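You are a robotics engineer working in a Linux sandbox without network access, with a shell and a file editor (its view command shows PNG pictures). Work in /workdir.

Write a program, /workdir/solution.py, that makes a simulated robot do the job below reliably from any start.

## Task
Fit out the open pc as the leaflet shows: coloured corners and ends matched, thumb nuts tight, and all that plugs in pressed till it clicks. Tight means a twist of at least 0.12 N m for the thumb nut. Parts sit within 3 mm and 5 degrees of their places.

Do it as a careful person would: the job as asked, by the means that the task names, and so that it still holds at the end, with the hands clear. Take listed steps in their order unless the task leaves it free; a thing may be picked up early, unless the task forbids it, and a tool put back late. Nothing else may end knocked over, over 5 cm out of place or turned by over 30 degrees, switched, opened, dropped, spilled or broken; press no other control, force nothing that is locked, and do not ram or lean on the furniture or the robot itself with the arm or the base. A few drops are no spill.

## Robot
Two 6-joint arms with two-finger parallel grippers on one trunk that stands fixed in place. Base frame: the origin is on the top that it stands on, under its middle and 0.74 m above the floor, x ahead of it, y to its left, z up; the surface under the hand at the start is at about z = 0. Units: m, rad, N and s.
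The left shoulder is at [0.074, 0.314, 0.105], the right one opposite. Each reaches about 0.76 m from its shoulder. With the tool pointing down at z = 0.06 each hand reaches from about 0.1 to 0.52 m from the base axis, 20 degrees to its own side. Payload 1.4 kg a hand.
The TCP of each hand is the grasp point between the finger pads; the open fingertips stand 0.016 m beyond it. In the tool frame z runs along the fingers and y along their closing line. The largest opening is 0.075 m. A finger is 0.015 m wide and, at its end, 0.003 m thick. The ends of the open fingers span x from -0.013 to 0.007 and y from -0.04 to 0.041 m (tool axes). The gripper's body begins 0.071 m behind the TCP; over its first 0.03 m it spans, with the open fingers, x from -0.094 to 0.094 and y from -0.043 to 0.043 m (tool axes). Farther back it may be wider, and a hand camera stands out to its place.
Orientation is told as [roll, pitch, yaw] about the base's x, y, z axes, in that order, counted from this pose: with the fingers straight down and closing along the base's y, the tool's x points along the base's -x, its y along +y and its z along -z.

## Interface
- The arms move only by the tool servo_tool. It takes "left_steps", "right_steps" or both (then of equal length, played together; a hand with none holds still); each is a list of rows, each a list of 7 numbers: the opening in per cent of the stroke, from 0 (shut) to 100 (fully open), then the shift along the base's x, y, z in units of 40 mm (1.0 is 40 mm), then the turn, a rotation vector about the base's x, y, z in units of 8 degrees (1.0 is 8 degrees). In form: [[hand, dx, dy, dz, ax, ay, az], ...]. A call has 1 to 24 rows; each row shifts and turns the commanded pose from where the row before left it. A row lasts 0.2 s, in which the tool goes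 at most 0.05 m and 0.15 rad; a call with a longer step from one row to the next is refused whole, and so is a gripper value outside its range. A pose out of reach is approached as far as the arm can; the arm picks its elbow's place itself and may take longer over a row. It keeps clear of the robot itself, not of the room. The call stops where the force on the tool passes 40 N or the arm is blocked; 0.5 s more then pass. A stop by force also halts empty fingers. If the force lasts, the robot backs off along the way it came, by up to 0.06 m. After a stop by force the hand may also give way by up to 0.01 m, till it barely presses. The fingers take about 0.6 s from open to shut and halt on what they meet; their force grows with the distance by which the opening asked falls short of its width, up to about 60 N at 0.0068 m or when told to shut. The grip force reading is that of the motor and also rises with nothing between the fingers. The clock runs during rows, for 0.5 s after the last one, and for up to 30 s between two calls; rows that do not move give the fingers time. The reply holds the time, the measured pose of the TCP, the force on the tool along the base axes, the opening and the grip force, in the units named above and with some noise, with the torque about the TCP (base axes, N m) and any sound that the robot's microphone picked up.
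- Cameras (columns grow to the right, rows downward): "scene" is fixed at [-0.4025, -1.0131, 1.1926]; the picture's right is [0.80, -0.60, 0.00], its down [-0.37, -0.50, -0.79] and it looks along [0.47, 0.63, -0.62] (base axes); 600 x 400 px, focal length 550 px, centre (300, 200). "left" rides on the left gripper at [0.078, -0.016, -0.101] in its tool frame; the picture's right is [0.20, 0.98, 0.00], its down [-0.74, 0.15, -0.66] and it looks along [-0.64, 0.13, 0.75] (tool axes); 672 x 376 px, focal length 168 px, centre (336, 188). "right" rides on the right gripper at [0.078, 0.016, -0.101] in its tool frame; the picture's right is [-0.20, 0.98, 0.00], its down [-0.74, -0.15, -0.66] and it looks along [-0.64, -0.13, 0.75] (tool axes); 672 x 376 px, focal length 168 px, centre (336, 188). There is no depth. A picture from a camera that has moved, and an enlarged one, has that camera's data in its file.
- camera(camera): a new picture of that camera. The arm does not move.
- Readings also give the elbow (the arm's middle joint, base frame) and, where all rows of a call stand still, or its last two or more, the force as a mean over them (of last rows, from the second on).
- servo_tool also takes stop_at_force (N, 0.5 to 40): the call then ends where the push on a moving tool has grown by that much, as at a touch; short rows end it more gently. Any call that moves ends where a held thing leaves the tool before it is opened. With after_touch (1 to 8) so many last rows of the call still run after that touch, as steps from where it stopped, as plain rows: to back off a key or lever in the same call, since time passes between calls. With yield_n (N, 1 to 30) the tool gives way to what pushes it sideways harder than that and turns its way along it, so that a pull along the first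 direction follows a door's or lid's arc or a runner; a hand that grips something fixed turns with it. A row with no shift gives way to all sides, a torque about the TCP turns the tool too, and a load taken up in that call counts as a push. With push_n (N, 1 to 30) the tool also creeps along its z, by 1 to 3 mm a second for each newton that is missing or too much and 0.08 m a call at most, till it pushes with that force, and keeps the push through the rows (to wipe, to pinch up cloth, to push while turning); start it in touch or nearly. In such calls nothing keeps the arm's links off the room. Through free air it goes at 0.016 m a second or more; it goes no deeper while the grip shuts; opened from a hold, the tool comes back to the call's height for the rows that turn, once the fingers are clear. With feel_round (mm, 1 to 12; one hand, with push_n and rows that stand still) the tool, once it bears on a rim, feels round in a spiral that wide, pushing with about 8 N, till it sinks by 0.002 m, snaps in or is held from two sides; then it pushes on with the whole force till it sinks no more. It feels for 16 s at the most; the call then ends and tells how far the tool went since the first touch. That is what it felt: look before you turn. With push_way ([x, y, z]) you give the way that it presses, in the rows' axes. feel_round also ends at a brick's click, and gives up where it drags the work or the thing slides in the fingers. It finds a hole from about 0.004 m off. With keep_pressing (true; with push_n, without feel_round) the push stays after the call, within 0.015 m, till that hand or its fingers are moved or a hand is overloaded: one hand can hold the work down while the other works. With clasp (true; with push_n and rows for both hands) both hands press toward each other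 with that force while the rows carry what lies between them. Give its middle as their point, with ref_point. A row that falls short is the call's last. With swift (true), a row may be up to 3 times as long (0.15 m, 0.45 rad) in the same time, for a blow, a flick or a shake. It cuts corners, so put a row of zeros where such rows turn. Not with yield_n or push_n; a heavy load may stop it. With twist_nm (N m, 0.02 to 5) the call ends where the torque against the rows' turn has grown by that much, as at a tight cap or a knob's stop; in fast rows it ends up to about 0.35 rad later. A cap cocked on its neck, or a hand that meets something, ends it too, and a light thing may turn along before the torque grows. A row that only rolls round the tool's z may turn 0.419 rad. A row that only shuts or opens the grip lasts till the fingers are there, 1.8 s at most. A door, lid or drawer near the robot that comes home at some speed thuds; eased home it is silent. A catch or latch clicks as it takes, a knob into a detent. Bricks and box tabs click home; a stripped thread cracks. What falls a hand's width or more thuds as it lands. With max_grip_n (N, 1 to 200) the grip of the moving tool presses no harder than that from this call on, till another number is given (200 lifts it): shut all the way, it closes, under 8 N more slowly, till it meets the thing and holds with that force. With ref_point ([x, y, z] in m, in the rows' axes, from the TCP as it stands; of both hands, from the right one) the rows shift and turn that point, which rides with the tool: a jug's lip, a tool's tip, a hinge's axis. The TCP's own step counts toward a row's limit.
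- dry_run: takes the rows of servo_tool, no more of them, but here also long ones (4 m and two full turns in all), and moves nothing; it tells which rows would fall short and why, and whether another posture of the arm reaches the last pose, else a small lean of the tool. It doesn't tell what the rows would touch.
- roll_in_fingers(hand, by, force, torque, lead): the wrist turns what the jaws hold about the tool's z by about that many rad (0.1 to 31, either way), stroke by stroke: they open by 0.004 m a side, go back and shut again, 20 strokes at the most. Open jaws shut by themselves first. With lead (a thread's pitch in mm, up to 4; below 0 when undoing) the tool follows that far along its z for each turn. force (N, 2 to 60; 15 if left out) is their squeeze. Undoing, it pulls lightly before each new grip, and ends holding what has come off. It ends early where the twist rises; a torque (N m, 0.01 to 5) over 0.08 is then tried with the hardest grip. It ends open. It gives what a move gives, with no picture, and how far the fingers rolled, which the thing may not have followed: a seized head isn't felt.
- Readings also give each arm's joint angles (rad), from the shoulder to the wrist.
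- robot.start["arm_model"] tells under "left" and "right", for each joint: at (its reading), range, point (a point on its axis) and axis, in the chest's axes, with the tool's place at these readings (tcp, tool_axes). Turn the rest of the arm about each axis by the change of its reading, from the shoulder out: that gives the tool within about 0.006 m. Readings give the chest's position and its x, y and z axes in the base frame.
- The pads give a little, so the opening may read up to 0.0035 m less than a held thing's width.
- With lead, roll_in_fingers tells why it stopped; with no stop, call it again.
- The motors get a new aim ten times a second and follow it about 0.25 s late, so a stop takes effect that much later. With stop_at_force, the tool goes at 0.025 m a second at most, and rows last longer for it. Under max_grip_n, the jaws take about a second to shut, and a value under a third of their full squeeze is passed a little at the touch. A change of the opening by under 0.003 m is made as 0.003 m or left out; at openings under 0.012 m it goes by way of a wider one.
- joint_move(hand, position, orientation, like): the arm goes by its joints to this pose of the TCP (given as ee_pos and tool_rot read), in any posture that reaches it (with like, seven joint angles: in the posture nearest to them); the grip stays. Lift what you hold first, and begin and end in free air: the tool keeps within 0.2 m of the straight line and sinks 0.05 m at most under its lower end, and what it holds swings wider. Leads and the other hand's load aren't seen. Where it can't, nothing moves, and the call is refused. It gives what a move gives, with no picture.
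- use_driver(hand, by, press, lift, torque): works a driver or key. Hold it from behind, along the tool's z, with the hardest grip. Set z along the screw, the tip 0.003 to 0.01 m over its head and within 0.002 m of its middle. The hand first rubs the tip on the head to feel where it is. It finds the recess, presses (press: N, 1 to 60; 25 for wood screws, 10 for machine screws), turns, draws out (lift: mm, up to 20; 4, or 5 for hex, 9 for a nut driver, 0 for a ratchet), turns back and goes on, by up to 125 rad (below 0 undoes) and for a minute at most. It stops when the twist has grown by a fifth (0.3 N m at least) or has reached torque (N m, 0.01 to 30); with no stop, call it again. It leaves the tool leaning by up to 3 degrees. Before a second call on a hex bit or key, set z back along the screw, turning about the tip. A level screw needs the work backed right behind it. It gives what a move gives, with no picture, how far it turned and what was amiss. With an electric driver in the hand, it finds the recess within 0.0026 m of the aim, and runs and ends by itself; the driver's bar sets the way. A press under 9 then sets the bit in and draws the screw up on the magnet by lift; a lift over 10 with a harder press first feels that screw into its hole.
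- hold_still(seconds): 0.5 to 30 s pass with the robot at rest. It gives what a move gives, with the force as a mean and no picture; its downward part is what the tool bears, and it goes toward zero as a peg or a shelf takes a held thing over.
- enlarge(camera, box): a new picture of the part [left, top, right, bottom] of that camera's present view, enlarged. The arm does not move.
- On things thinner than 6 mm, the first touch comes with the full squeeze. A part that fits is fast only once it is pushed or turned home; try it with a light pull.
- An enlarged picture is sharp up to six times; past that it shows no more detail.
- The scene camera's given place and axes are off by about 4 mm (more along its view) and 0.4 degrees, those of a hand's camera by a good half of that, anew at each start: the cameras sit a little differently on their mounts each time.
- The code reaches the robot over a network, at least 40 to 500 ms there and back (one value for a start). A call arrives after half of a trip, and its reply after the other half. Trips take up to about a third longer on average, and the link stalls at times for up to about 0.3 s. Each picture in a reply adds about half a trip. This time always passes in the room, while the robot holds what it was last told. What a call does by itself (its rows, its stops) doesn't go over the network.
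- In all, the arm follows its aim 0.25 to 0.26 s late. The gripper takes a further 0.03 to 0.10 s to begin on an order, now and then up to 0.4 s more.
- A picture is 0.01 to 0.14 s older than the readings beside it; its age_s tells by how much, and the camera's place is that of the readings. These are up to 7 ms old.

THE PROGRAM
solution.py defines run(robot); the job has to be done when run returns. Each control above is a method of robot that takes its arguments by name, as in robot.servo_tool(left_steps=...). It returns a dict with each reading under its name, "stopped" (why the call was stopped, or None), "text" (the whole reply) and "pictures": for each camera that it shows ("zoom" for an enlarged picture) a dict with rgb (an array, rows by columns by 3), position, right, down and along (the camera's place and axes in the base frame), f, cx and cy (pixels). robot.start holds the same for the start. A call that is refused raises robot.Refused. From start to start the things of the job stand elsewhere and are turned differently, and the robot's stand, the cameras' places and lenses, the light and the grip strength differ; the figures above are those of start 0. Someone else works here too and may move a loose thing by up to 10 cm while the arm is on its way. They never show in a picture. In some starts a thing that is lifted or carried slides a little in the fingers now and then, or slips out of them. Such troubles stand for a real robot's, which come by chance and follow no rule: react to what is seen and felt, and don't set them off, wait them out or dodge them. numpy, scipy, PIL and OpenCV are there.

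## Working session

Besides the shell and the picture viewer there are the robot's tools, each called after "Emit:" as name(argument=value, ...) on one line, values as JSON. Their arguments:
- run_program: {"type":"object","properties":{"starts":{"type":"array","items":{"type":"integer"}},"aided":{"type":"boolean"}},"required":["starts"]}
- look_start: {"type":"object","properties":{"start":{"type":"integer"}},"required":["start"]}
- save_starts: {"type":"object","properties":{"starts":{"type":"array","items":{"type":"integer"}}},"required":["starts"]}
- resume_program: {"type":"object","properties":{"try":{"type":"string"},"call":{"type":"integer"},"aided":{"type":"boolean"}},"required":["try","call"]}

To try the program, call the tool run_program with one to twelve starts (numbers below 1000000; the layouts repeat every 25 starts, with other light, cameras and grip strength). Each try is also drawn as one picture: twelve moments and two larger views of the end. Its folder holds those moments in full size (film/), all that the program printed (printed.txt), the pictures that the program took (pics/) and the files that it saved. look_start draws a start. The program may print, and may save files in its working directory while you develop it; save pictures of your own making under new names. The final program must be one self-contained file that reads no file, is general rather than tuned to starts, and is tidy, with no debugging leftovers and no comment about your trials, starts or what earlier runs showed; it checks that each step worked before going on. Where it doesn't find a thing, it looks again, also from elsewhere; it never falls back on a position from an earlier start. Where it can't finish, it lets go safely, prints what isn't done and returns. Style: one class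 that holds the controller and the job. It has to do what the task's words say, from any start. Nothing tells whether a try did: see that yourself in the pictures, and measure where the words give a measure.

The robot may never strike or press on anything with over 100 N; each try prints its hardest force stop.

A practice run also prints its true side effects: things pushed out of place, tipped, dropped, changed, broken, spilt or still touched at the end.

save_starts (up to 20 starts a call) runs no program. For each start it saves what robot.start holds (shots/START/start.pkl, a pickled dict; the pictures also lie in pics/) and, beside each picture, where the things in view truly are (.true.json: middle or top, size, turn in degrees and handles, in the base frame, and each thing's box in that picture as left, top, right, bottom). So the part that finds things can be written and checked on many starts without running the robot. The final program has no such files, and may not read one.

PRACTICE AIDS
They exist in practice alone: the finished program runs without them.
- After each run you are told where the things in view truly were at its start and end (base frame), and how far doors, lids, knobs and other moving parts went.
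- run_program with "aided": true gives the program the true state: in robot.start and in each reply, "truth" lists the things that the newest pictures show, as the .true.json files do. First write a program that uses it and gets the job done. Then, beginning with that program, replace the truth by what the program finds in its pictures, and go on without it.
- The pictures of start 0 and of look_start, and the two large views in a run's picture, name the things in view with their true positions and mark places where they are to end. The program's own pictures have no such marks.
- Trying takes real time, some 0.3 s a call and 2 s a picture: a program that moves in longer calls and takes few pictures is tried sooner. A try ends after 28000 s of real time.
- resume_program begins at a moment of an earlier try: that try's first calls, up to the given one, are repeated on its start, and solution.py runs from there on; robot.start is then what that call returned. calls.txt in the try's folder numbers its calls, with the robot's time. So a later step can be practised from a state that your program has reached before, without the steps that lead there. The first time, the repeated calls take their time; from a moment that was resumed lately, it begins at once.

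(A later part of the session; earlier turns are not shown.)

View /tmp/a.png

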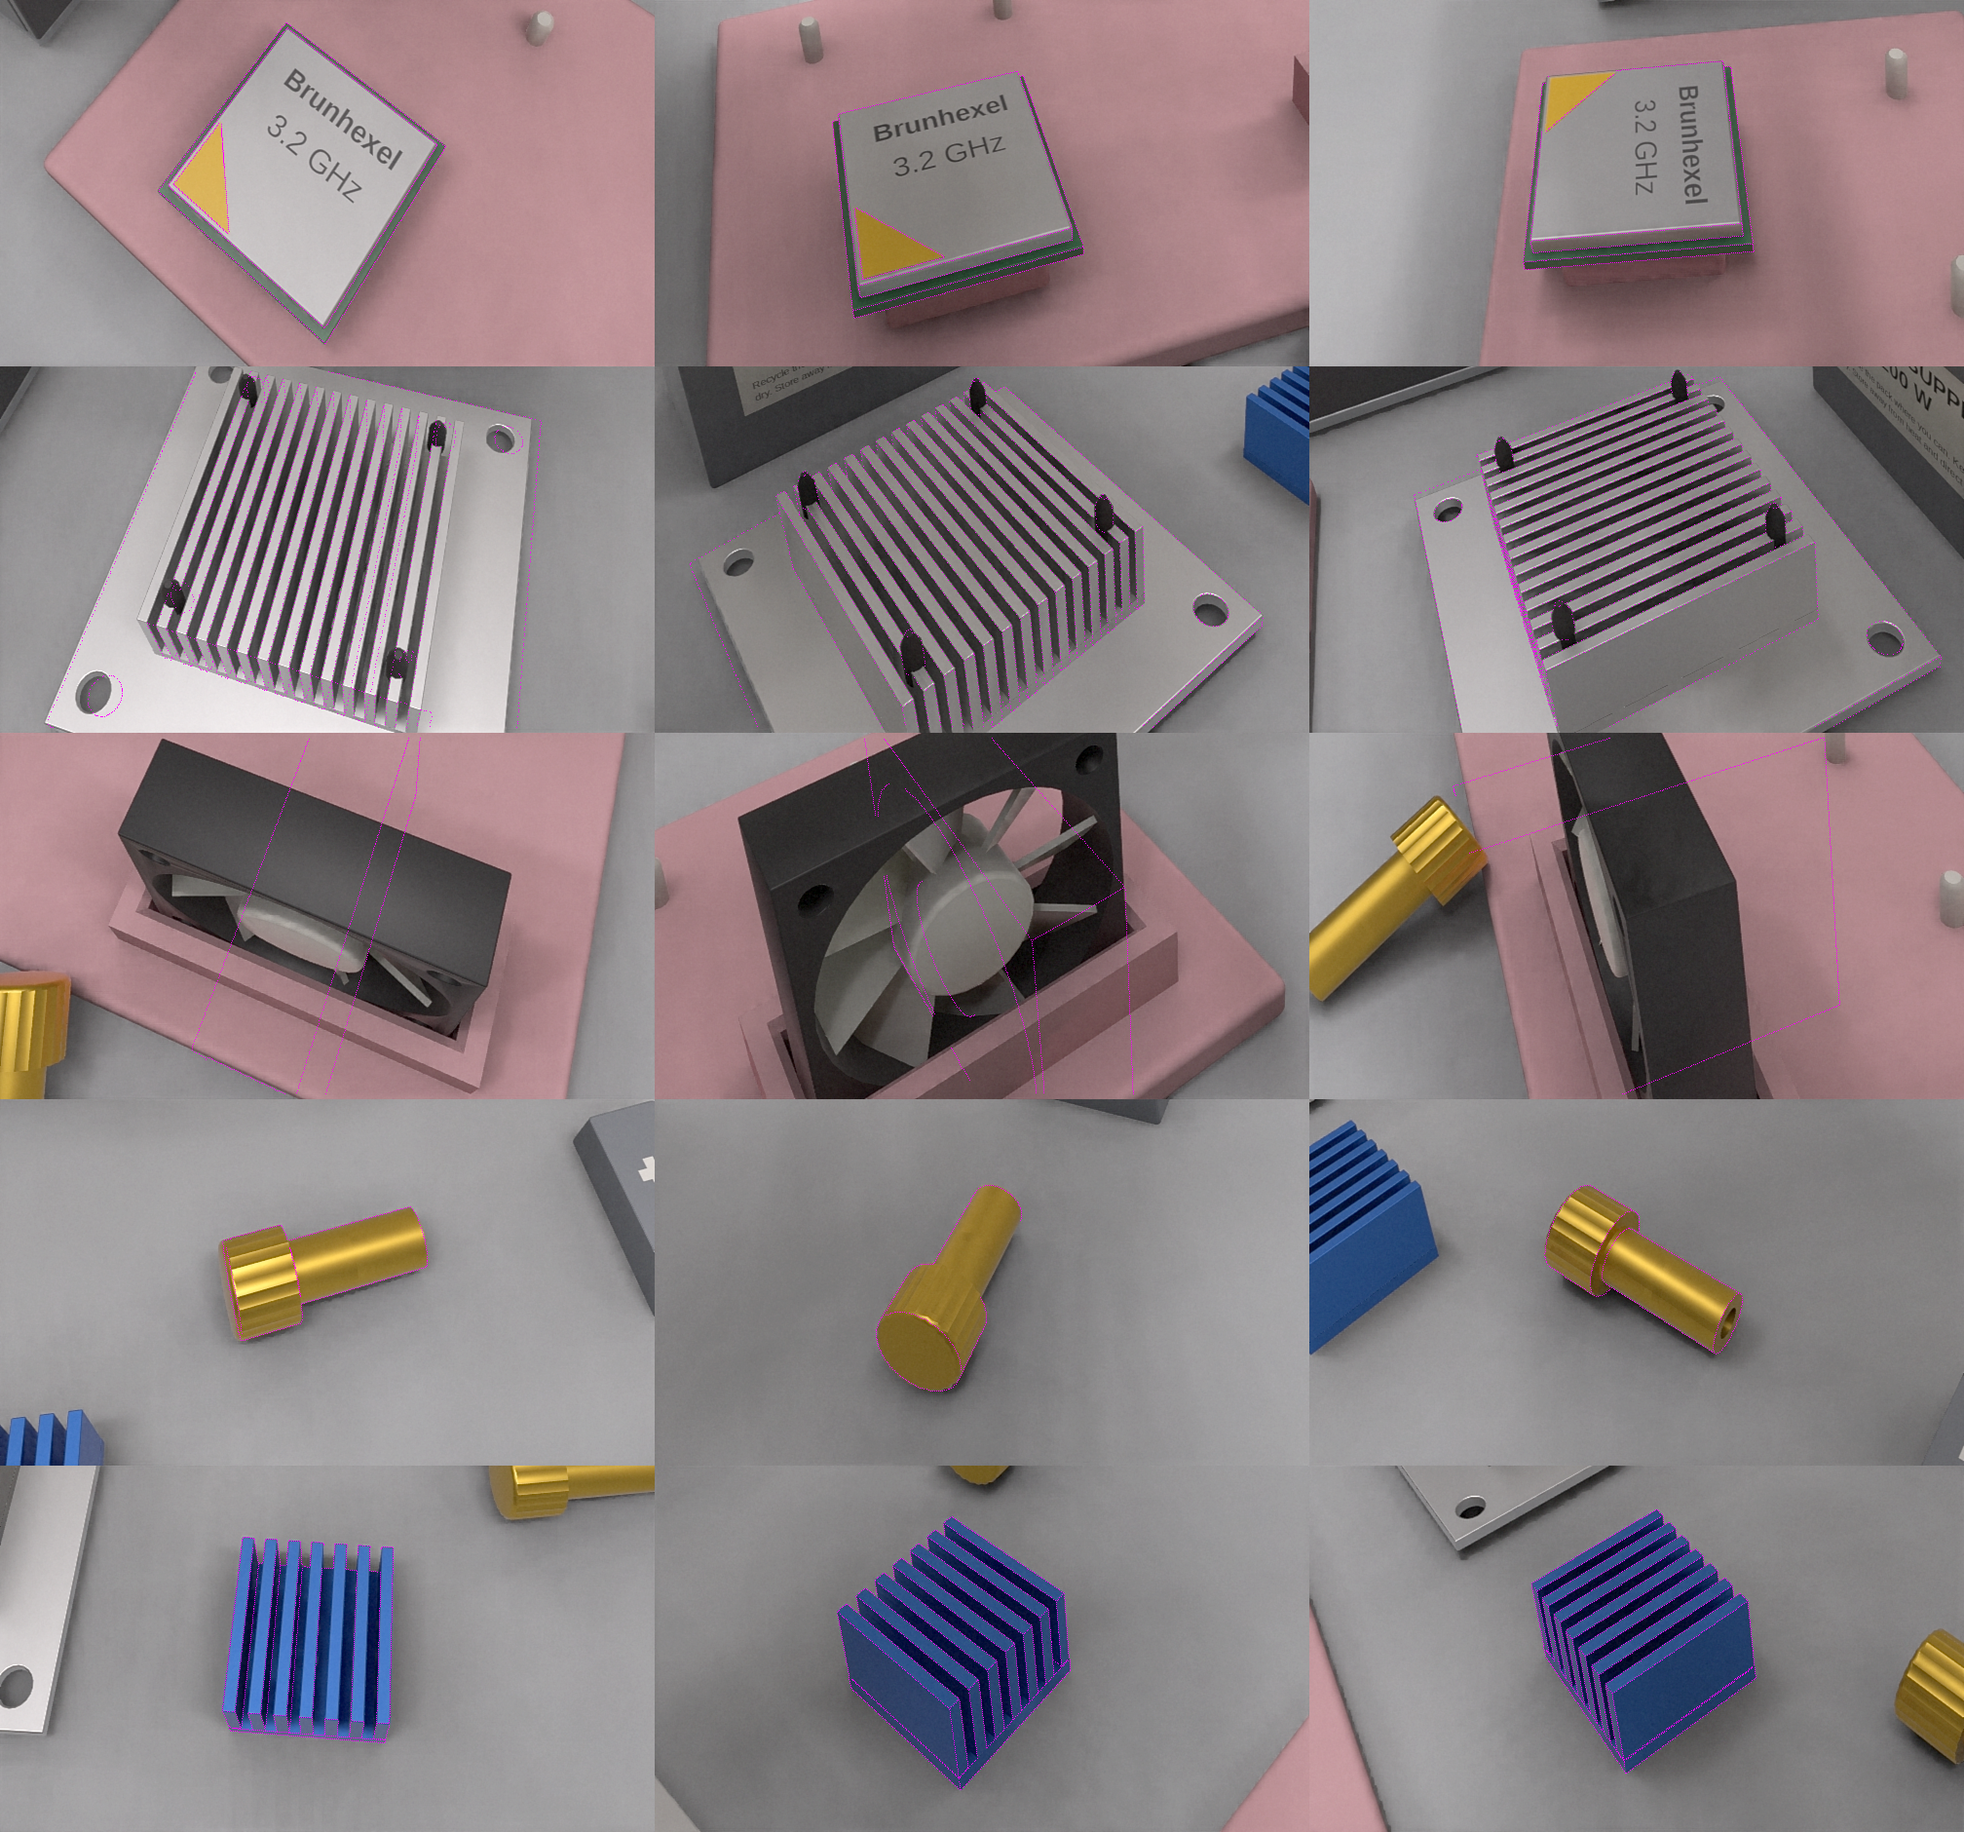

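```bash
cd /workdir; ls; ls dev src exp runs; wc -l src/* dev/*.py
```

```text
dev
exp
pics
runs
shots
solution.py
src
start0
survey.py
survey2.py
dev:
ba.py
base.py
lib.py
mont.py
pc_cams.pkl
pc_cams2.pkl
pf.py
views.py

exp:
e1.py
e2.py
e3.py
e4.py
e5.py

runs:
002_start1
003_start0
004_start0
005_start0
006_start0
007_start0
008_start0
009_start0
009_start2
009_start5

src:
a_head.py
b_solids.py
c_models.py
d_vision.py
   90 src/a_head.py
   73 src/b_solids.py
  109 src/c_models.py
  205 src/d_vision.py
   31 dev/ba.py
  116 dev/base.py
   47 dev/lib.py
   13 dev/mont.py
   27 dev/pf.py
   46 dev/views.py
  757 total
```

```bash
cd /workdir; cat src/a_head.py src/b_solids.py src/c_models.py
```

```text
"""Fits out the open PC as its leaflet shows, with two arms and their hand cameras."""
import heapq
import itertools
import math
from types import SimpleNamespace as Record

import cv2
import numpy as np
from scipy.spatial import ConvexHull
from scipy.spatial.transform import Rotation

cv2.setNumThreads(1)
MM = 0.001
DEG = math.pi / 180
HANDS = ("left", "right")
SIDE = {"left": 1, "right": -1}


# ---------------------------------------------------------------- poses

def rot_x(a):
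    c, s = math.cos(a), math.sin(a)
    return np.array([[1, 0, 0], [0, c, -s], [0, s, c]])


def rot_y(a):
    c, s = math.cos(a), math.sin(a)
    return np.array([[c, 0, s], [0, 1, 0], [-s, 0, c]])


def rot_z(a):
    c, s = math.cos(a), math.sin(a)
    return np.array([[c, -s, 0], [s, c, 0], [0, 0, 1]])


def exp_rot(vector):
    return cv2.Rodrigues(np.asarray(vector, float))[0]


def log_rot(matrix):
    return Rotation.from_matrix(matrix).as_rotvec()


def pose(rotation=None, position=(0, 0, 0)):
    out = np.eye(4)
    if rotation is not None:
        out[:3, :3] = rotation
    out[:3, 3] = position
    return out


def inverse(frame):
    return pose(frame[:3, :3].T, -frame[:3, :3].T @ frame[:3, 3])


def apply(frame, points):
    return np.asarray(points) @ frame[:3, :3].T + frame[:3, 3]


def shifted(frame, shift):
    return pose(frame[:3, :3], frame[:3, 3] + shift)


def nudged(frame, step):
    """The frame after a small step (turn, shift) in its own axes."""
    return frame @ pose(exp_rot(step[:3]), step[3:])


def gap(start, end):
    """The step (turn, shift) in start's axes that leads to end."""
    between = inverse(start) @ end
    return np.r_[log_rot(between[:3, :3]), between[:3, 3]]


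def unit(vector):
    vector = np.asarray(vector, float)
    return vector / np.maximum(np.linalg.norm(vector, axis=-1, keepdims=True), 1e-12)


def length(vector):
    return float(np.linalg.norm(vector))


def wrap(angle):
    return (angle + math.pi) % (2 * math.pi) - math.pi


UP = np.array([0.0, 0.0, 1.0])
DOWNWARD = np.diag([-1.0, 1.0, -1.0])


# ---------------------------------------------------------------- shapes

# Paints: log brightness against the table, two log colour ratios, and how far each may stray.
PAINTS = {
    "any": (0.0, 0.0, 0.0, 9.0, 9.0),
    "table": (0.0, 0.0, 0.0, 0.7, 0.14),
    "black": (-1.35, 0.0, 0.0, 0.55, 0.2),
    "slate": (-0.6, 0.0, 0.0, 0.6, 0.14),
    "metal": (-0.1, 0.0, 0.0, 0.9, 0.25),
    "white": (0.1, 0.03, -0.05, 0.55, 0.2),
    "green": (-0.9, -0.6, -0.42, 0.55, 0.35),
    "blue": (-0.6, -0.55, 0.6, 0.7, 0.38),
    "red": (-0.7, 1.0, 0.0, 0.6, 0.42),
    "purple": (-0.7, 0.33, 0.65, 0.6, 0.27),
    "yellow": (-0.1, 0.28, -1.1, 0.65, 0.45),
    "ochre": (-0.5, 0.22, -0.65, 0.55, 0.3),
    "pink": (-0.15, 0.4, 0.05, 0.6, 0.17),
}
PAINT_NAMES = list(PAINTS)
PAINT_TABLE = np.array(list(PAINTS.values()), np.float32)


def hull(paint, points):
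    """A convex solid from its corners in mm: its planes and the edges between them."""
    points = np.asarray(points, float) * MM
    found = ConvexHull(points)
    planes, face = [], []
    for equation in found.equations:
        same = [i for i, p in enumerate(planes) if p[:3] @ equation[:3] > 1 - 1e-7]
        face.append(same[0] if same else len(planes))
        if not same:
            planes.append(equation)
    edges = [(*np.delete(found.simplices[i], k), face[i], face[j])
             for i, near in enumerate(found.neighbors) for k, j in enumerate(near)
             if i < j and face[i] != face[j]]
    return Record(paint=PAINT_NAMES.index(paint), points=points, planes=np.array(planes),
                  edges=np.array(edges))


def box(paint, xs, ys, zs):
    return [hull(paint, list(itertools.product(xs, ys, zs)))]


def rod(paint, x, y, rings, sides=16, axis=2):
    """A round solid through (x, y) from rings of (height, radius), along z or another axis."""
    turn = np.arange(sides) * 2 * math.pi / sides
    points = [(x + r * math.cos(t), y + r * math.sin(t), z) for z, r in rings for t in turn]
    return [hull(paint, np.array(points)[:, {0: [2, 0, 1], 1: [0, 2, 1], 2: [0, 1, 2]}[axis]])]


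def prism(paint, corners, zs):
    return [hull(paint, [(x, y, z) for x, y in corners for z in zs])]


def walls(paint, xs, ys, zs, thick):
    """An open frame with these outer bounds."""
    (x0, x1), (y0, y1) = xs, ys
    return (box(paint, (x0, x0 + thick), ys, zs) + box(paint, (x1 - thick, x1), ys, zs)
            + box(paint, xs, (y0, y0 + thick), zs) + box(paint, xs, (y1 - thick, y1), zs))


def body(solids):
    """Solids joined into one rigid shape, with flat tables of their edges."""
    points = np.concatenate([s.points for s in solids])
    return Record(
        solids=solids, low=points.min(0), high=points.max(0),
        ends=np.concatenate([s.points[s.edges[:, :2]] for s in solids]),
        normals=np.concatenate([s.planes[s.edges[:, 2:], :3] for s in solids]),
        owner=np.concatenate([np.full(len(s.edges), i) for i, s in enumerate(solids)]),
        corners=np.array([list(itertools.product(*zip(s.points.min(0), s.points.max(0))))
                          for s in solids]))


SIGNS = list(itertools.product((1, -1), (1, -1)))
SOCKET = (50.1, 44.6)
STUDS = [(SOCKET[0] + 37.5 * i, SOCKET[1] + 37.5 * j) for i, j in SIGNS]


def span(middle, half):
    return middle - half, middle + half


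def pc_shape():
    """The case and its board, in mm: x away from the robot, y to the left."""
    x, y = SOCKET
    solids = walls("black", (-110, 110), (-143, 143), (0, 33.8), 2.5)
    solids += box("metal", (-107.5, 107.5), (-140.5, 140.5), (0, 4))
    solids += box("green", (-103.3, 103.3), (-57.5, 137), (10.4, 12))
    solids += box("blue", (-27, -19.4), (22, 115.4), (12, 20))
    solids += box("white", (-79.2, -71.5), (78.3, 111.3), (12, 20))
    solids += box("ochre", span(x, 17.1), span(y, 17.1), (12, 19))
    solids += prism("yellow", [(33.3, 77.7), (17, 77.7), (17, 61.4)], (12, 12.2))
    for i, j in SIGNS:
        solids += box("black", (x + 19.3 * i, x + 22.3 * i), (y + 13.2 * j, y + 22.3 * j), (12, 21.8))
        solids += box("black", (x + 13.2 * i, x + 22.3 * i), (y + 19.3 * j, y + 22.3 * j), (12, 21.8))
    for x, y in [(5.1 + 11 * k, 99.7) for k in range(9)] + [(-56.1, 73.7 + 12 * k) for k in range(4)]:
        solids += rod("metal", x, y, [(12, 3.05), (18.7, 3.05)], 12)
    for x, y in STUDS:
        solids += rod("ochre", x, y, [(12, 4.15), (26.8, 4.15)], 12)
        solids += rod("metal", x, y, [(26.8, 2.55), (38.5, 2.55), (40.3, 1.3)], 12)
    for y in (-20.8, -46.7):
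        solids += box("black", (-48, 92.1), span(y, 4.3), (12, 20))
        solids += box("white", (92.1, 98.1), span(y, 4.3), (12, 23.6))
    for y in (-82.7, -118.7):
        solids += walls("black", (-104.1, 1.4), span(y, 8), (4, 28), 1.6)
        solids += box("yellow", (1.4, 4.2), span(y, 8), (4, 28))
    solids += walls("metal", (11, 103.6), (-129.2, -72.1), (4, 20), 1.7)
    solids += walls("black", (18.6, 81.6), (111.7, 133.9), (12, 28), 1.7)
    solids += walls("black", (-96.7, -59.7), (-52.4, -15.4), (12, 18.2), 1.7)
    return body(solids)


# The parts, each turned as it sits in the PC, with its origin under its middle.

def processor_shape():
    return body(box("green", (-19, 19), (-19, 19), (0, 1.6)) + box("metal", (-17, 17), (-17, 17), (1.6, 5))
                + prism("yellow", [(-16, 16), (-3, 16), (-16, 3)], (5, 5.1)))


def large_sink_shape():
    solids = box("metal", (-45, 45), (-45, 45), (3, 6))
    for k in range(14):
        solids += box("metal", (-28, 28), span(-27 + 54 * k / 13, 1), (6, 27))
    for i, j in SIGNS:
        solids += rod("any", 37.5 * i, 37.5 * j, [(6, 3.5), (6.1, 3.5)])
        solids += rod("black", 23 * i, 23 * j, [(27, 2), (32, 2), (35, 0.7)], 12)
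    return body(solids)


def nut_shape():
    return body(rod("yellow", 0, 0, [(0, 5.5), (26, 5.5)], 24) + rod("yellow", 0, 0, [(26, 8.5), (38, 8.5)], 24))


def cooler_fan_shape():
    solids = box("black", (-28, 28), (-28, 28), (0, 15))
    solids += rod("any", 0, 0, [(-0.1, 26), (15.1, 26)], 32) + rod("red", 0, 0, [(-0.2, 10), (15.2, 10)], 24)
    return body(solids)


def case_fan_shape():
    solids = box("black", (-28, 28), (-7.5, 7.5), (0, 56))
    solids += rod("any", 0, 28, [(-7.6, 26), (7.6, 26)], 32, 1) + rod("white", 0, 28, [(-7.7, 10), (7.7, 10)], 24, 1)
    return body(solids)


def small_sink_shape():
    solids = box("blue", (-15, 15), (-15, 15), (0, 3))
    for k in range(7):
        solids += box("blue", (-15, 15), span(-13.8 + 4.6 * k, 1.2), (3, 20))
    return body(solids)


def memory_shape():
    return body(box("red", (-66, 52), (-3.5, 3.5), (7, 36)) + box("white", (52, 66), (-3.5, 3.5), (7, 36))
                + box("yellow", (-66, 66), (-0.8, 0.8), (0, 7)))


def graphics_shape():
    return body(box("black", (-0.8, 0.8), (-65, 67), (8, 62)) + box("purple", (-14, -0.8), (-63, 45), (9, 61))
                + box("metal", (-16, 2), (67, 68), (8, 65)) + box("yellow", (-0.8, 0.8), (-42, 44), (0, 8))
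                + rod("black", -7, 35, [(-14.1, 20), (-14, 20)], 24, 0) + rod("metal", -7, 35, [(-14.2, 7), (-14.1, 7)], 16, 0))


def network_shape():
    return body(box("green", (-0.8, 0.8), (-33, 42), (8, 50)) + box("green", (-13, -0.8), (-29, 15), (12, 46))
                + box("metal", (-16, 2), (42, 43), (8, 57)) + box("yellow", (-0.8, 0.8), (-13, 13), (0, 8))
                + box("metal", (-14, -0.8), (22, 42), (10, 26)))


def drive_shape():
    return body(box("metal", (-50, 50), (-5, 5), (0, 72)) + box("black", (-50, 28), (-5, 5), (72, 75))
                + box("yellow", (28, 50), (-5, 5), (72, 75)))


def supply_shape():
    solids = box("slate", (-42.5, 42.5), (-25, 25), (0, 55))
    for k in range(10):
        solids += box("black", span(-31.5 + 7 * k, 1.7), (-17, 17), (55, 55.1))
    solids += box("white", (-32, 32), (25, 25.1), (12, 43))
    return body(solids)
```

```bash
cd /workdir; cat src/d_vision.py; cat dev/base.py
```

```text
# ---------------------------------------------------------------- seeing shapes

def project(view, points):
    """Pixels (from the picture's corner) of points given in the camera's axes."""
    depth = np.maximum(points[..., 2:], 1e-3)
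    return points[..., :2] / depth * view.f + view.centre


def rays(view, pixels):
    flat = (np.asarray(pixels, float) - view.centre) / view.f
    return np.concatenate([flat, np.ones(flat.shape[:-1] + (1,))], -1)


def sample(image, pixels):
    """The image's values at rows of pixels."""
    at = (pixels - 0.5).astype(np.float32)
    return cv2.remap(image, at[..., 0], at[..., 1], cv2.INTER_LINEAR, borderMode=cv2.BORDER_REPLICATE)


def tones(rgb, white):
    """Log brightness and log colour ratios, all zero for the table's own grey."""
    scaled = np.log(rgb / white.astype(np.float32) + 0.08) - np.float32(math.log(1.08))
    red, green, blue = scaled[..., 0], scaled[..., 1], scaled[..., 2]
    return np.stack([(red + green + blue) / 3, red - green, blue - green], -1)


def likeness(tone, paint):
    """How well tones match a paint, from 0 to 1."""
    spec = PAINT_TABLE[paint]
    off = ((tone[..., 0] - spec[..., 0]) / spec[..., 3]) ** 2
    off += ((tone[..., 1] - spec[..., 1]) ** 2 + (tone[..., 2] - spec[..., 2]) ** 2) / spec[..., 4] ** 2
    return 1 / (1 + (off / 3) ** 2)


def cast(view, scene, pixels):
    """What the pixels see of a scene, a list of (shape, its pose in the camera's axes)."""
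    direction = rays(view, pixels)
    count = len(direction)
    hit = Record(depth=np.full(count, np.inf), thing=np.full(count, -1), solid=np.full(count, -1),
                 paint=np.zeros(count, int), normal=np.zeros((count, 3)))
    for index, (shape, frame) in enumerate(scene):
        eye = inverse(frame)[:3, 3]
        local = direction @ frame[:3, :3]
        corners = apply(frame, shape.corners)
        flat = project(view, corners)
        low, high = flat.min(1), flat.max(1)
        inside = ((pixels[:, 0] >= low[:, :1]) & (pixels[:, 0] <= high[:, :1])
                  & (pixels[:, 1] >= low[:, 1:]) & (pixels[:, 1] <= high[:, 1:]))
        for k in np.nonzero(inside.any(1) & (corners[..., 2].max(1) > 0))[0]:
            chosen, solid = np.nonzero(inside[k])[0], shape.solids[k]
            slope = local[chosen] @ solid.planes[:, :3].T
            slope[np.abs(slope) < 1e-12] = 1e-12
            reach = -(solid.planes[:, :3] @ eye + solid.planes[:, 3]) / slope
            entry = np.where(slope < 0, reach, -np.inf)
            near, far = entry.max(1), np.where(slope > 0, reach, np.inf).min(1)
            won = (near <= far) & (near > 0) & (near < hit.depth[chosen])
            chosen = chosen[won]
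            hit.depth[chosen], hit.thing[chosen], hit.solid[chosen] = near[won], index, k
            hit.paint[chosen] = solid.paint
            hit.normal[chosen] = solid.planes[entry[won].argmax(1), :3] @ frame[:3, :3].T
    return hit


def outline(view, scene, most=500, spacing=7.0):
    """Points on the edges of the scene's first shape that show in the view, with the paints beside them."""
    shape, frame = scene[0]
    ends = apply(frame, shape.ends)
    normals = shape.normals @ frame[:3, :3].T
    facing = np.einsum("eij,ej->ei", normals, unit(ends.mean(1))) < 0
    smooth = np.einsum("ej,ej->e", normals[:, 0], normals[:, 1]) > 0.8
    wanted = np.where(smooth, facing[:, 0] != facing[:, 1], facing.any(1))
    index = np.nonzero(wanted & (ends[..., 2].max(1) > 0.02))[0]
    flat = project(view, np.concatenate([ends[index, :, :2], np.maximum(ends[index, :, 2:], 0.02)], -1))
    counts = np.minimum(np.linalg.norm(flat[:, 1] - flat[:, 0], axis=1) / spacing, 400)
    counts = (counts + (index * 0.618) % 1).astype(int)
    edge = np.repeat(index, counts)
    part = (np.arange(len(edge)) - np.repeat(np.cumsum(counts) - counts, counts) + 0.5) / np.repeat(counts, counts)
    points = ends[edge, 0] + part[:, None] * (ends[edge, 1] - ends[edge, 0])
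    pixels = project(view, points)
    keep = np.nonzero((points[:, 2] > 0.02) & (pixels > 5).all(1) & (pixels < view.size - 5).all(1))[0]
    keep = keep[::max(1, len(keep) // (3 * most))]
    edge, points, pixels = edge[keep], points[keep], pixels[keep]
    along = unit(project(view, points + 1e-4 * unit(ends[edge, 1] - ends[edge, 0])) - pixels)
    across = along[:, ::-1] * [1, -1]
    hit = cast(view, scene, np.concatenate([pixels + k * across for k in (-2.5, -0.3, 0.3, 2.5)]))
    depth, thing, solid, paint = (a.reshape(4, -1) for a in (hit.depth, hit.thing, hit.solid, hit.paint))
    normal = hit.normal.reshape(4, -1, 3)
    level = np.abs(depth[1:3] - points[:, 2]) < 1.5 * MM
    seen = ((thing[1:3] == 0) & (solid[1:3] == shape.owner[edge]) & level).any(0)
    seen &= (depth[1:3] > points[:, 2] - 1.5 * MM).all(0)
    plain = (paint[0] == paint[1]) & (paint[2] == paint[3])
    crease = (normal[1] * normal[2]).sum(1) < 0.7
    keep = np.nonzero(seen & plain & ((paint[1] != paint[2]) | crease))[0]
    if len(keep) > most:
        keep = keep[np.linspace(0, len(keep) - 1, most).astype(int)]
    return Record(local=apply(inverse(frame), points[keep]), pixels=pixels[keep], across=across[keep],
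                  along=along[keep], paints=paint[1:3, keep].T, edge=edge[keep])


def find_edges(view, marks, reach, most=4):
    """For each outline point the likeliest picture edges across it: their offsets and merits."""
    steps = np.arange(-reach - 4, reach + 5)
    line = marks.pixels[:, None] + steps[:, None] * marks.across[:, None]
    profile = sum(sample(view.rgb, line + k * marks.along[:, None]) for k in (-2.0, 0.0, 2.0)) / 3
    slope = np.linalg.norm(profile[:, 5:-3] - profile[:, 3:-5], axis=2)
    before = tones((profile[:, 1:-7] + profile[:, 2:-6]) / 2, view.white)
    after = tones((profile[:, 6:-2] + profile[:, 7:-1]) / 2, view.white)
    change = after - before
    contrast = np.minimum(np.linalg.norm(change, axis=2), 2.5 * slope / (profile[:, 4:-4].mean(2) + 12))
    first, second = marks.paints[:, :1], marks.paints[:, 1:]
    merit = contrast ** 2 / (contrast ** 2 + 0.15 ** 2) * likeness(before, first) * likeness(after, second)
    expected = PAINT_TABLE[second, :3] - PAINT_TABLE[first, :3]
    expected[..., 0] *= np.abs(expected[..., 0]) > 0.7
    size = np.linalg.norm(expected, axis=2)
    agree = (change * expected).sum(2) / (size + 1e-6) / (np.linalg.norm(change, axis=2) + 1e-6)
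    known = (first > 0) & (second > 0) & (size > 0.3)
    merit *= np.where(known, np.clip(0.25 + 1.5 * agree, 0.03, 1), 1)
    peak = np.zeros(slope.shape, bool)
    peak[:, 1:-1] = (slope[:, 1:-1] >= slope[:, :-2]) & (slope[:, 1:-1] > slope[:, 2:])
    merit *= peak & (line[:, 4:-4] > 2).all(2) & (line[:, 4:-4] < view.size - 2).all(2)
    best = np.clip(np.argsort(-merit, 1)[:, :most], 1, slope.shape[1] - 2)
    left, mid, right = (np.take_along_axis(slope, best + k, 1) for k in (-1, 0, 1))
    offset = best - reach + np.clip(0.5 * (left - right) / np.minimum(left - 2 * mid + right, -1e-6), -0.5, 0.5)
    return offset, np.take_along_axis(merit, best, 1)


def edge_motion(view, frame, marks):
    """Pixels that each outline point moves across its edge per step of the shape in its own axes."""
    points = apply(frame, marks.local)
    depth = points[:, 2:]
    pull = np.c_[marks.across, -(marks.across * points[:, :2]).sum(1, keepdims=True) / depth] * view.f / depth
    pull = pull @ frame[:3, :3]
    return np.c_[np.cross(marks.local, pull), pull]


def fit(views, shape, guess, spread, others=(), rounds=3, most=400):
    """Lays a shape's edges on those of the views.

    guess is its pose and spread the covariance of a step from there; others are shapes with poses
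    that may hide it or lie behind it. Gives the pose, what the views tell of it, and the share of
    its edges that were found."""
    prior = np.linalg.inv(spread)
    frame, doubt = guess, spread
    out = Record(pose=guess, information=np.zeros((6, 6)), found=0.0, count=0)
    for turn in range(rounds):
        rows, offsets, merits = [], [], []
        for view in views:
            to_camera = inverse(view.pose)
            scene = [(s, to_camera @ f) for s, f in [(shape, frame), *others]]
            marks = outline(view, scene, most)
            if len(marks.edge) < 6:
                continue
            motion = edge_motion(view, scene[0][1], marks)
            sway = np.sqrt(np.einsum("ni,ij,nj->n", motion, doubt, motion))
            reach = int(np.clip(2.5 * np.percentile(sway, 80) + 3, 6, 70))
            offset, merit = find_edges(view, marks, reach, 6)
            rows.append(motion)
            offsets.append(offset)
            merits.append(merit)
        if not rows:
            return out
        motion, offset, merit = np.concatenate(rows), np.concatenate(offsets), np.concatenate(merits)
        step, information, found = settle(motion, offset, merit, prior, gap(guess, frame), doubt, turn == 0)
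        frame = nudged(frame, step)
        out = Record(pose=frame, information=information, found=found, count=len(motion))
        if turn > 0 and np.abs(motion @ step).max() < 1.0:
            break
        moved = np.outer(step, step) * 0.1
        doubt = np.linalg.inv(prior + information / 25) + moved
    return out


def settle(motion, offset, merit, prior, drift, doubt, search):
    """The step that brings most outline points onto good edges, tried from several beginnings."""
    sway = math.sqrt(np.einsum("ni,ij,nj->", motion, doubt, motion) / len(motion))
    steps = np.zeros((1, 6))
    if search and sway > 1.5:
        root = np.linalg.cholesky(doubt)
        _, modes = np.linalg.eigh(root.T @ motion.T @ motion @ root)
        grid = np.linspace(-2.6, 2.6, int(np.clip(2.2 * sway, 7, 27)) // 2 * 2 + 1)
        trial = np.array(list(itertools.product(grid, grid))) @ (root @ modes[:, -2:]).T
        some = slice(None, None, max(1, len(motion) // 150))
        miss = offset[some] - (trial @ motion[some].T)[..., None]
        score = (merit[some] / (1 + (miss / max(2.0, 0.25 * sway)) ** 2)).max(2).mean(1)
        score = score.reshape(len(grid), -1).astype(np.float32)
        tops = np.nonzero((score >= cv2.dilate(score, np.ones((3, 3)))).ravel())[0]
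        steps = np.r_[steps, trial[tops[np.argsort(-score.ravel()[tops])[:4]]]]
    share = min(1.0, 40 / len(motion))
    width = max(0.4 * sway, 2.0)
    for _ in range(16):
        miss = offset - (steps @ motion.T)[..., None]
        pull = merit * np.exp(-0.5 * (miss / width) ** 2)
        total = pull.sum(2) + 0.12
        weight = pull.sum(2) / total * share / width ** 2
        target = (pull * miss).sum(2) / total * share / width ** 2
        information = (motion.T * weight[:, None]) @ motion
        slope = target @ motion - (steps + drift) @ prior
        steps = steps + np.linalg.solve(information + prior, slope[..., None])[..., 0]
        width = max(0.75 * width, 1.0)
    miss = offset - (steps @ motion.T)[..., None]
    found = (merit * np.exp(-0.5 * (miss / 1.5) ** 2)).max(2).mean(1)
    best = np.argmax(found - 0.004 * np.einsum("si,ij,sj->s", steps + drift, prior, steps + drift))
    return steps[best], information[best], float(found[best])

import numpy as np, math, pickle
from scipy.spatial.transform import Rotation as Rot
R0 = np.diag([-1.0, 1.0, -1.0])
def rv(v): return Rot.from_rotvec(np.asarray(v, float)).as_matrix()
def logR(R): return Rot.from_matrix(R).as_rotvec()
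def rpy(r, p, y): return Rot.from_euler('xyz', [r, p, y]).as_matrix() @ R0
def to_rpy(R): return Rot.from_matrix(R @ R0).as_euler('xyz')
def T(R, p):
    M = np.eye(4); M[:3, :3] = R; M[:3, 3] = p; return M
LO = np.array([-2.58309, -1.53589, 0.03491, -1.53589, 0.03491, -2.05949])
HI = np.array([3.01942, 2.05949, 3.05433, 1.53589, 3.10669, 2.05949])
def Ry(a): c, s = math.cos(a), math.sin(a); return np.array([[c, 0, s], [0, 1, 0], [-s, 0, c]])
def Rx(a): c, s = math.cos(a), math.sin(a); return np.array([[1, 0, 0], [0, c, -s], [0, s, c]])
def Rz(a): c, s = math.cos(a), math.sin(a); return np.array([[c, -s, 0], [s, c, 0], [0, 0, 1]])
def fk(h, q):
    g = 1 if h == 'left' else -1
    R = Rz(-g*q[0]); p = np.array([0.06, g*0.3, 0.105]) + R@[0.02, 0, 0]
    R = R@Ry(q[1]); p = p+R@[0, 0, 0.264]
    R = R@Ry(q[2]-math.pi/2); p = p+R@[0.245, 0, 0.06]
    R = R@Ry(q[3]-math.pi/2); p = p+R@[0, 0, -0.074]
    R = R@Rx(g*(q[4]-math.pi/2))@Rz(g*q[5]); p = p+R@[-0.044, 0, -0.1662]
    return T(R@R0, p)
def ik(h, M):
    g = 1 if h == 'left' else -1
    R = M[:3, :3]; W = M[:3, 3]-R@[0.044, 0, 0.1662]-[0.06, g*0.3, 0.105]
    a = math.atan2(W[1], W[0]); A = Rz(-a); W = A@W; B = A@R@R0
    pitch = math.atan2(B[0, 2], B[2, 2]); side = -math.asin(max(-1, min(1, B[1, 2]))); roll = math.atan2(B[1, 0], B[1, 1])
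    x = W[0]-0.02+0.074*math.sin(pitch); z = W[2]+0.074*math.cos(pitch)
    L1, L2 = 0.264, math.hypot(0.245, 0.06); D = math.hypot(x, z)
    c = (D*D-L1*L1-L2*L2)/(2*L1*L2)
    if abs(c) > 1: return None
    e = math.acos(c); q2 = math.atan2(x, z)-math.atan2(L2*math.sin(e), L1+L2*c); q3 = e+math.atan2(0.06, 0.245)
    return np.array([-g*a, q2, q3, pitch+math.pi-q2-q3, math.pi/2+g*side, g*roll])
def margin(h, M):
    q = ik(h, M)
    return -9 if q is None else min((q-LO).min(), (HI-q).min())
class Dev:
    def __init__(s, robot):
        s.r = robot; s.last = robot.start; s.log = []
        s.cmd = {h: s.pose(h) for h in ('left', 'right')}
        s.grip = {h: s.last[h+'_gripper_width']/0.075*100 for h in ('left', 'right')}
        s.grip = {h: min(100, max(0, v)) for h, v in s.grip.items()}
        s.n = 0
    def pose(s, h):
        return T(rpy(*s.last[h+'_tool_rot']), s.last[h+'_ee_pos'])
    def call(s, name, **k):
        r = getattr(s.r, name)(**k); s.n += 1
        if 'left_ee_pos' in r: s.last = r
        s.log.append((s.n, name, k, {a: (b if a != 'pictures' else {c: {e: f for e, f in d.items() if e != 'rgb'} for c, d in b.items()}) for a, b in r.items()}, {h: s.cmd[h].copy() for h in s.cmd}))
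        return r
    def save(s): pickle.dump((({a: b for a, b in s.r.start.items() if a != 'pictures'}), s.log), open('log.pkl', 'wb'))
    def move(s, h, R, p, grip=None, step=0.03, turn=0.12, still=0, **k):
        a = s.cmd[h]; d = np.asarray(p)-a[:3, 3]; w = logR(R @ a[:3, :3].T)
        n = max(1, math.ceil(np.linalg.norm(d)/step), math.ceil(np.linalg.norm(w)/turn))
        if grip is not None: s.grip[h] = grip
        rows = [[s.grip[h], *(d/n/0.04).tolist(), *(w/n/math.radians(8)).tolist()]]*n + [[s.grip[h], 0, 0, 0, 0, 0, 0]]*still
        s.cmd[h] = T(R, p)
        for i in range(0, len(rows), 24):
            r = s.call('servo_tool', **{h+'_steps': rows[i:i+24]}, **k)
            if r['stopped']: print('STOPPED', r['stopped']); break
        return r
    def err(s, h):
        m = s.pose(h); c = s.cmd[h]
        return np.round((m[:3, 3]-c[:3, 3])*1000, 1), np.round(np.degrees(logR(m[:3, :3] @ c[:3, :3].T)), 2)
    def zoom(s, h, X, half):
        pic = s.call('camera', camera=h)['pictures'][h] if h not in s.last.get('pictures', {}) else s.last['pictures'][h]
        d = np.asarray(X)-pic['position']; z = d@pic['along']
        u = pic['cx']+pic['f']*(d@pic['right'])/z; v = pic['cy']+pic['f']*(d@pic['down'])/z
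        return s.call('enlarge', camera=h, box=[int(u-half*672/376), int(v-half), int(u+half*672/376), int(v+half)])
    def q(s, h): return np.delete(np.array(s.last[h+'_joint angles']), 2)
    def go(s, h, R, p, grip=None, step=0.04, turn=0.13, still=0, **k):
        M = T(R, p); q1 = ik(h, M); q0 = ik(h, s.cmd[h])
        assert margin(h, M) > 0, (p, q1)
        n = 1
        while True:
            P = [fk(h, q0+(q1-q0)*i/n) for i in range(n+1)]
            D = [(b[:3, 3]-a[:3, 3], logR(b[:3, :3]@a[:3, :3].T)) for a, b in zip(P, P[1:])]
            if max(max(np.linalg.norm(d)/step, np.linalg.norm(w)/turn) for d, w in D) <= 1: break
            n += 1
        if grip is not None: s.grip[h] = grip
        rows = [[s.grip[h], *(d/0.04).tolist(), *(w/math.radians(8)).tolist()] for d, w in D] + [[s.grip[h], 0, 0, 0, 0, 0, 0]]*still
        s.cmd[h] = M
        for i in range(0, len(rows), 24):
            r = s.call('servo_tool', **{h+'_steps': rows[i:i+24]}, **k)
            if r['stopped'] or 'out of reach' in r['text']: print('STOPPED', r['stopped'], r['text']); break
        return r
    def ez(s, h, u, v, k=6):
        u = min(max(u, 336/k+.01), 672-336/k-.01); v = min(max(v, 188/k+.01), 376-188/k-.01)
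        return s.call('enlarge', camera=h, box=[u-336/k, v-188/k, u+336/k, v+188/k])
    def campose(s, h):
        p = s.r.start['pictures'][h]; M = T(rpy(*s.r.start[h+'_tool_rot']), s.r.start[h+'_ee_pos'])
        return np.linalg.inv(M) @ T(np.array([p['right'], p['down'], p['along']]).T, p['position'])
    def aim(s, h, X, yaw, tilt, dist, v=75, zmin=0.09):
        C = s.campose(h); R = Rz(yaw)@Ry(-tilt)@R0
        ray = C[:3, :3]@np.array([0, (v-188)/168.4, 1.0]); ray /= np.linalg.norm(ray)
        while True:
            p = np.asarray(X)-R@(C[:3, 3]+ray*dist)
            if p[2] >= zmin: break
            dist += 0.005
        return R, p
    def shot(s, h, X, k):
        M = s.pose(h)@s.campose(h); d = np.linalg.inv(M)@[*X, 1]
        return s.ez(h, 336+168.4*d[0]/d[2], 188+168.4*d[1]/d[2], k)
    def high(s, h):
        q = ik(h, s.cmd[h]); M = s.cmd[h]; g = 1 if h == 'left' else -1
        a = -g*q[0]; b = np.array([0.06, g*0.3, 0])
        s.go(h, Rz(a)@Ry(-0.5)@R0, b+[0.3*math.cos(a), 0.3*math.sin(a), 0.24])
    def tour(s, h, X, k, views, zmin=0.11, offs=((0, 0, 0),)):
        g = 1 if h == 'left' else -1; a = math.atan2(X[1]-g*0.3, X[0]-0.06)
        for yaw, tilt in views:
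            for dt in (0, 0.15, 0.3, 0.45):
                R, p = s.aim(h, X, a+yaw, tilt+dt, 0.17, 95, zmin)
                if margin(h, T(R, p)) > 0.01 and math.hypot(p[0]-0.06, p[1]-g*0.3) > 0.17: break
            else: print('no', X, yaw); continue
            s.go(h, R, p, still=2); s.call('camera', camera=h)
            for o in offs: s.shot(h, np.add(X, o), k)
```

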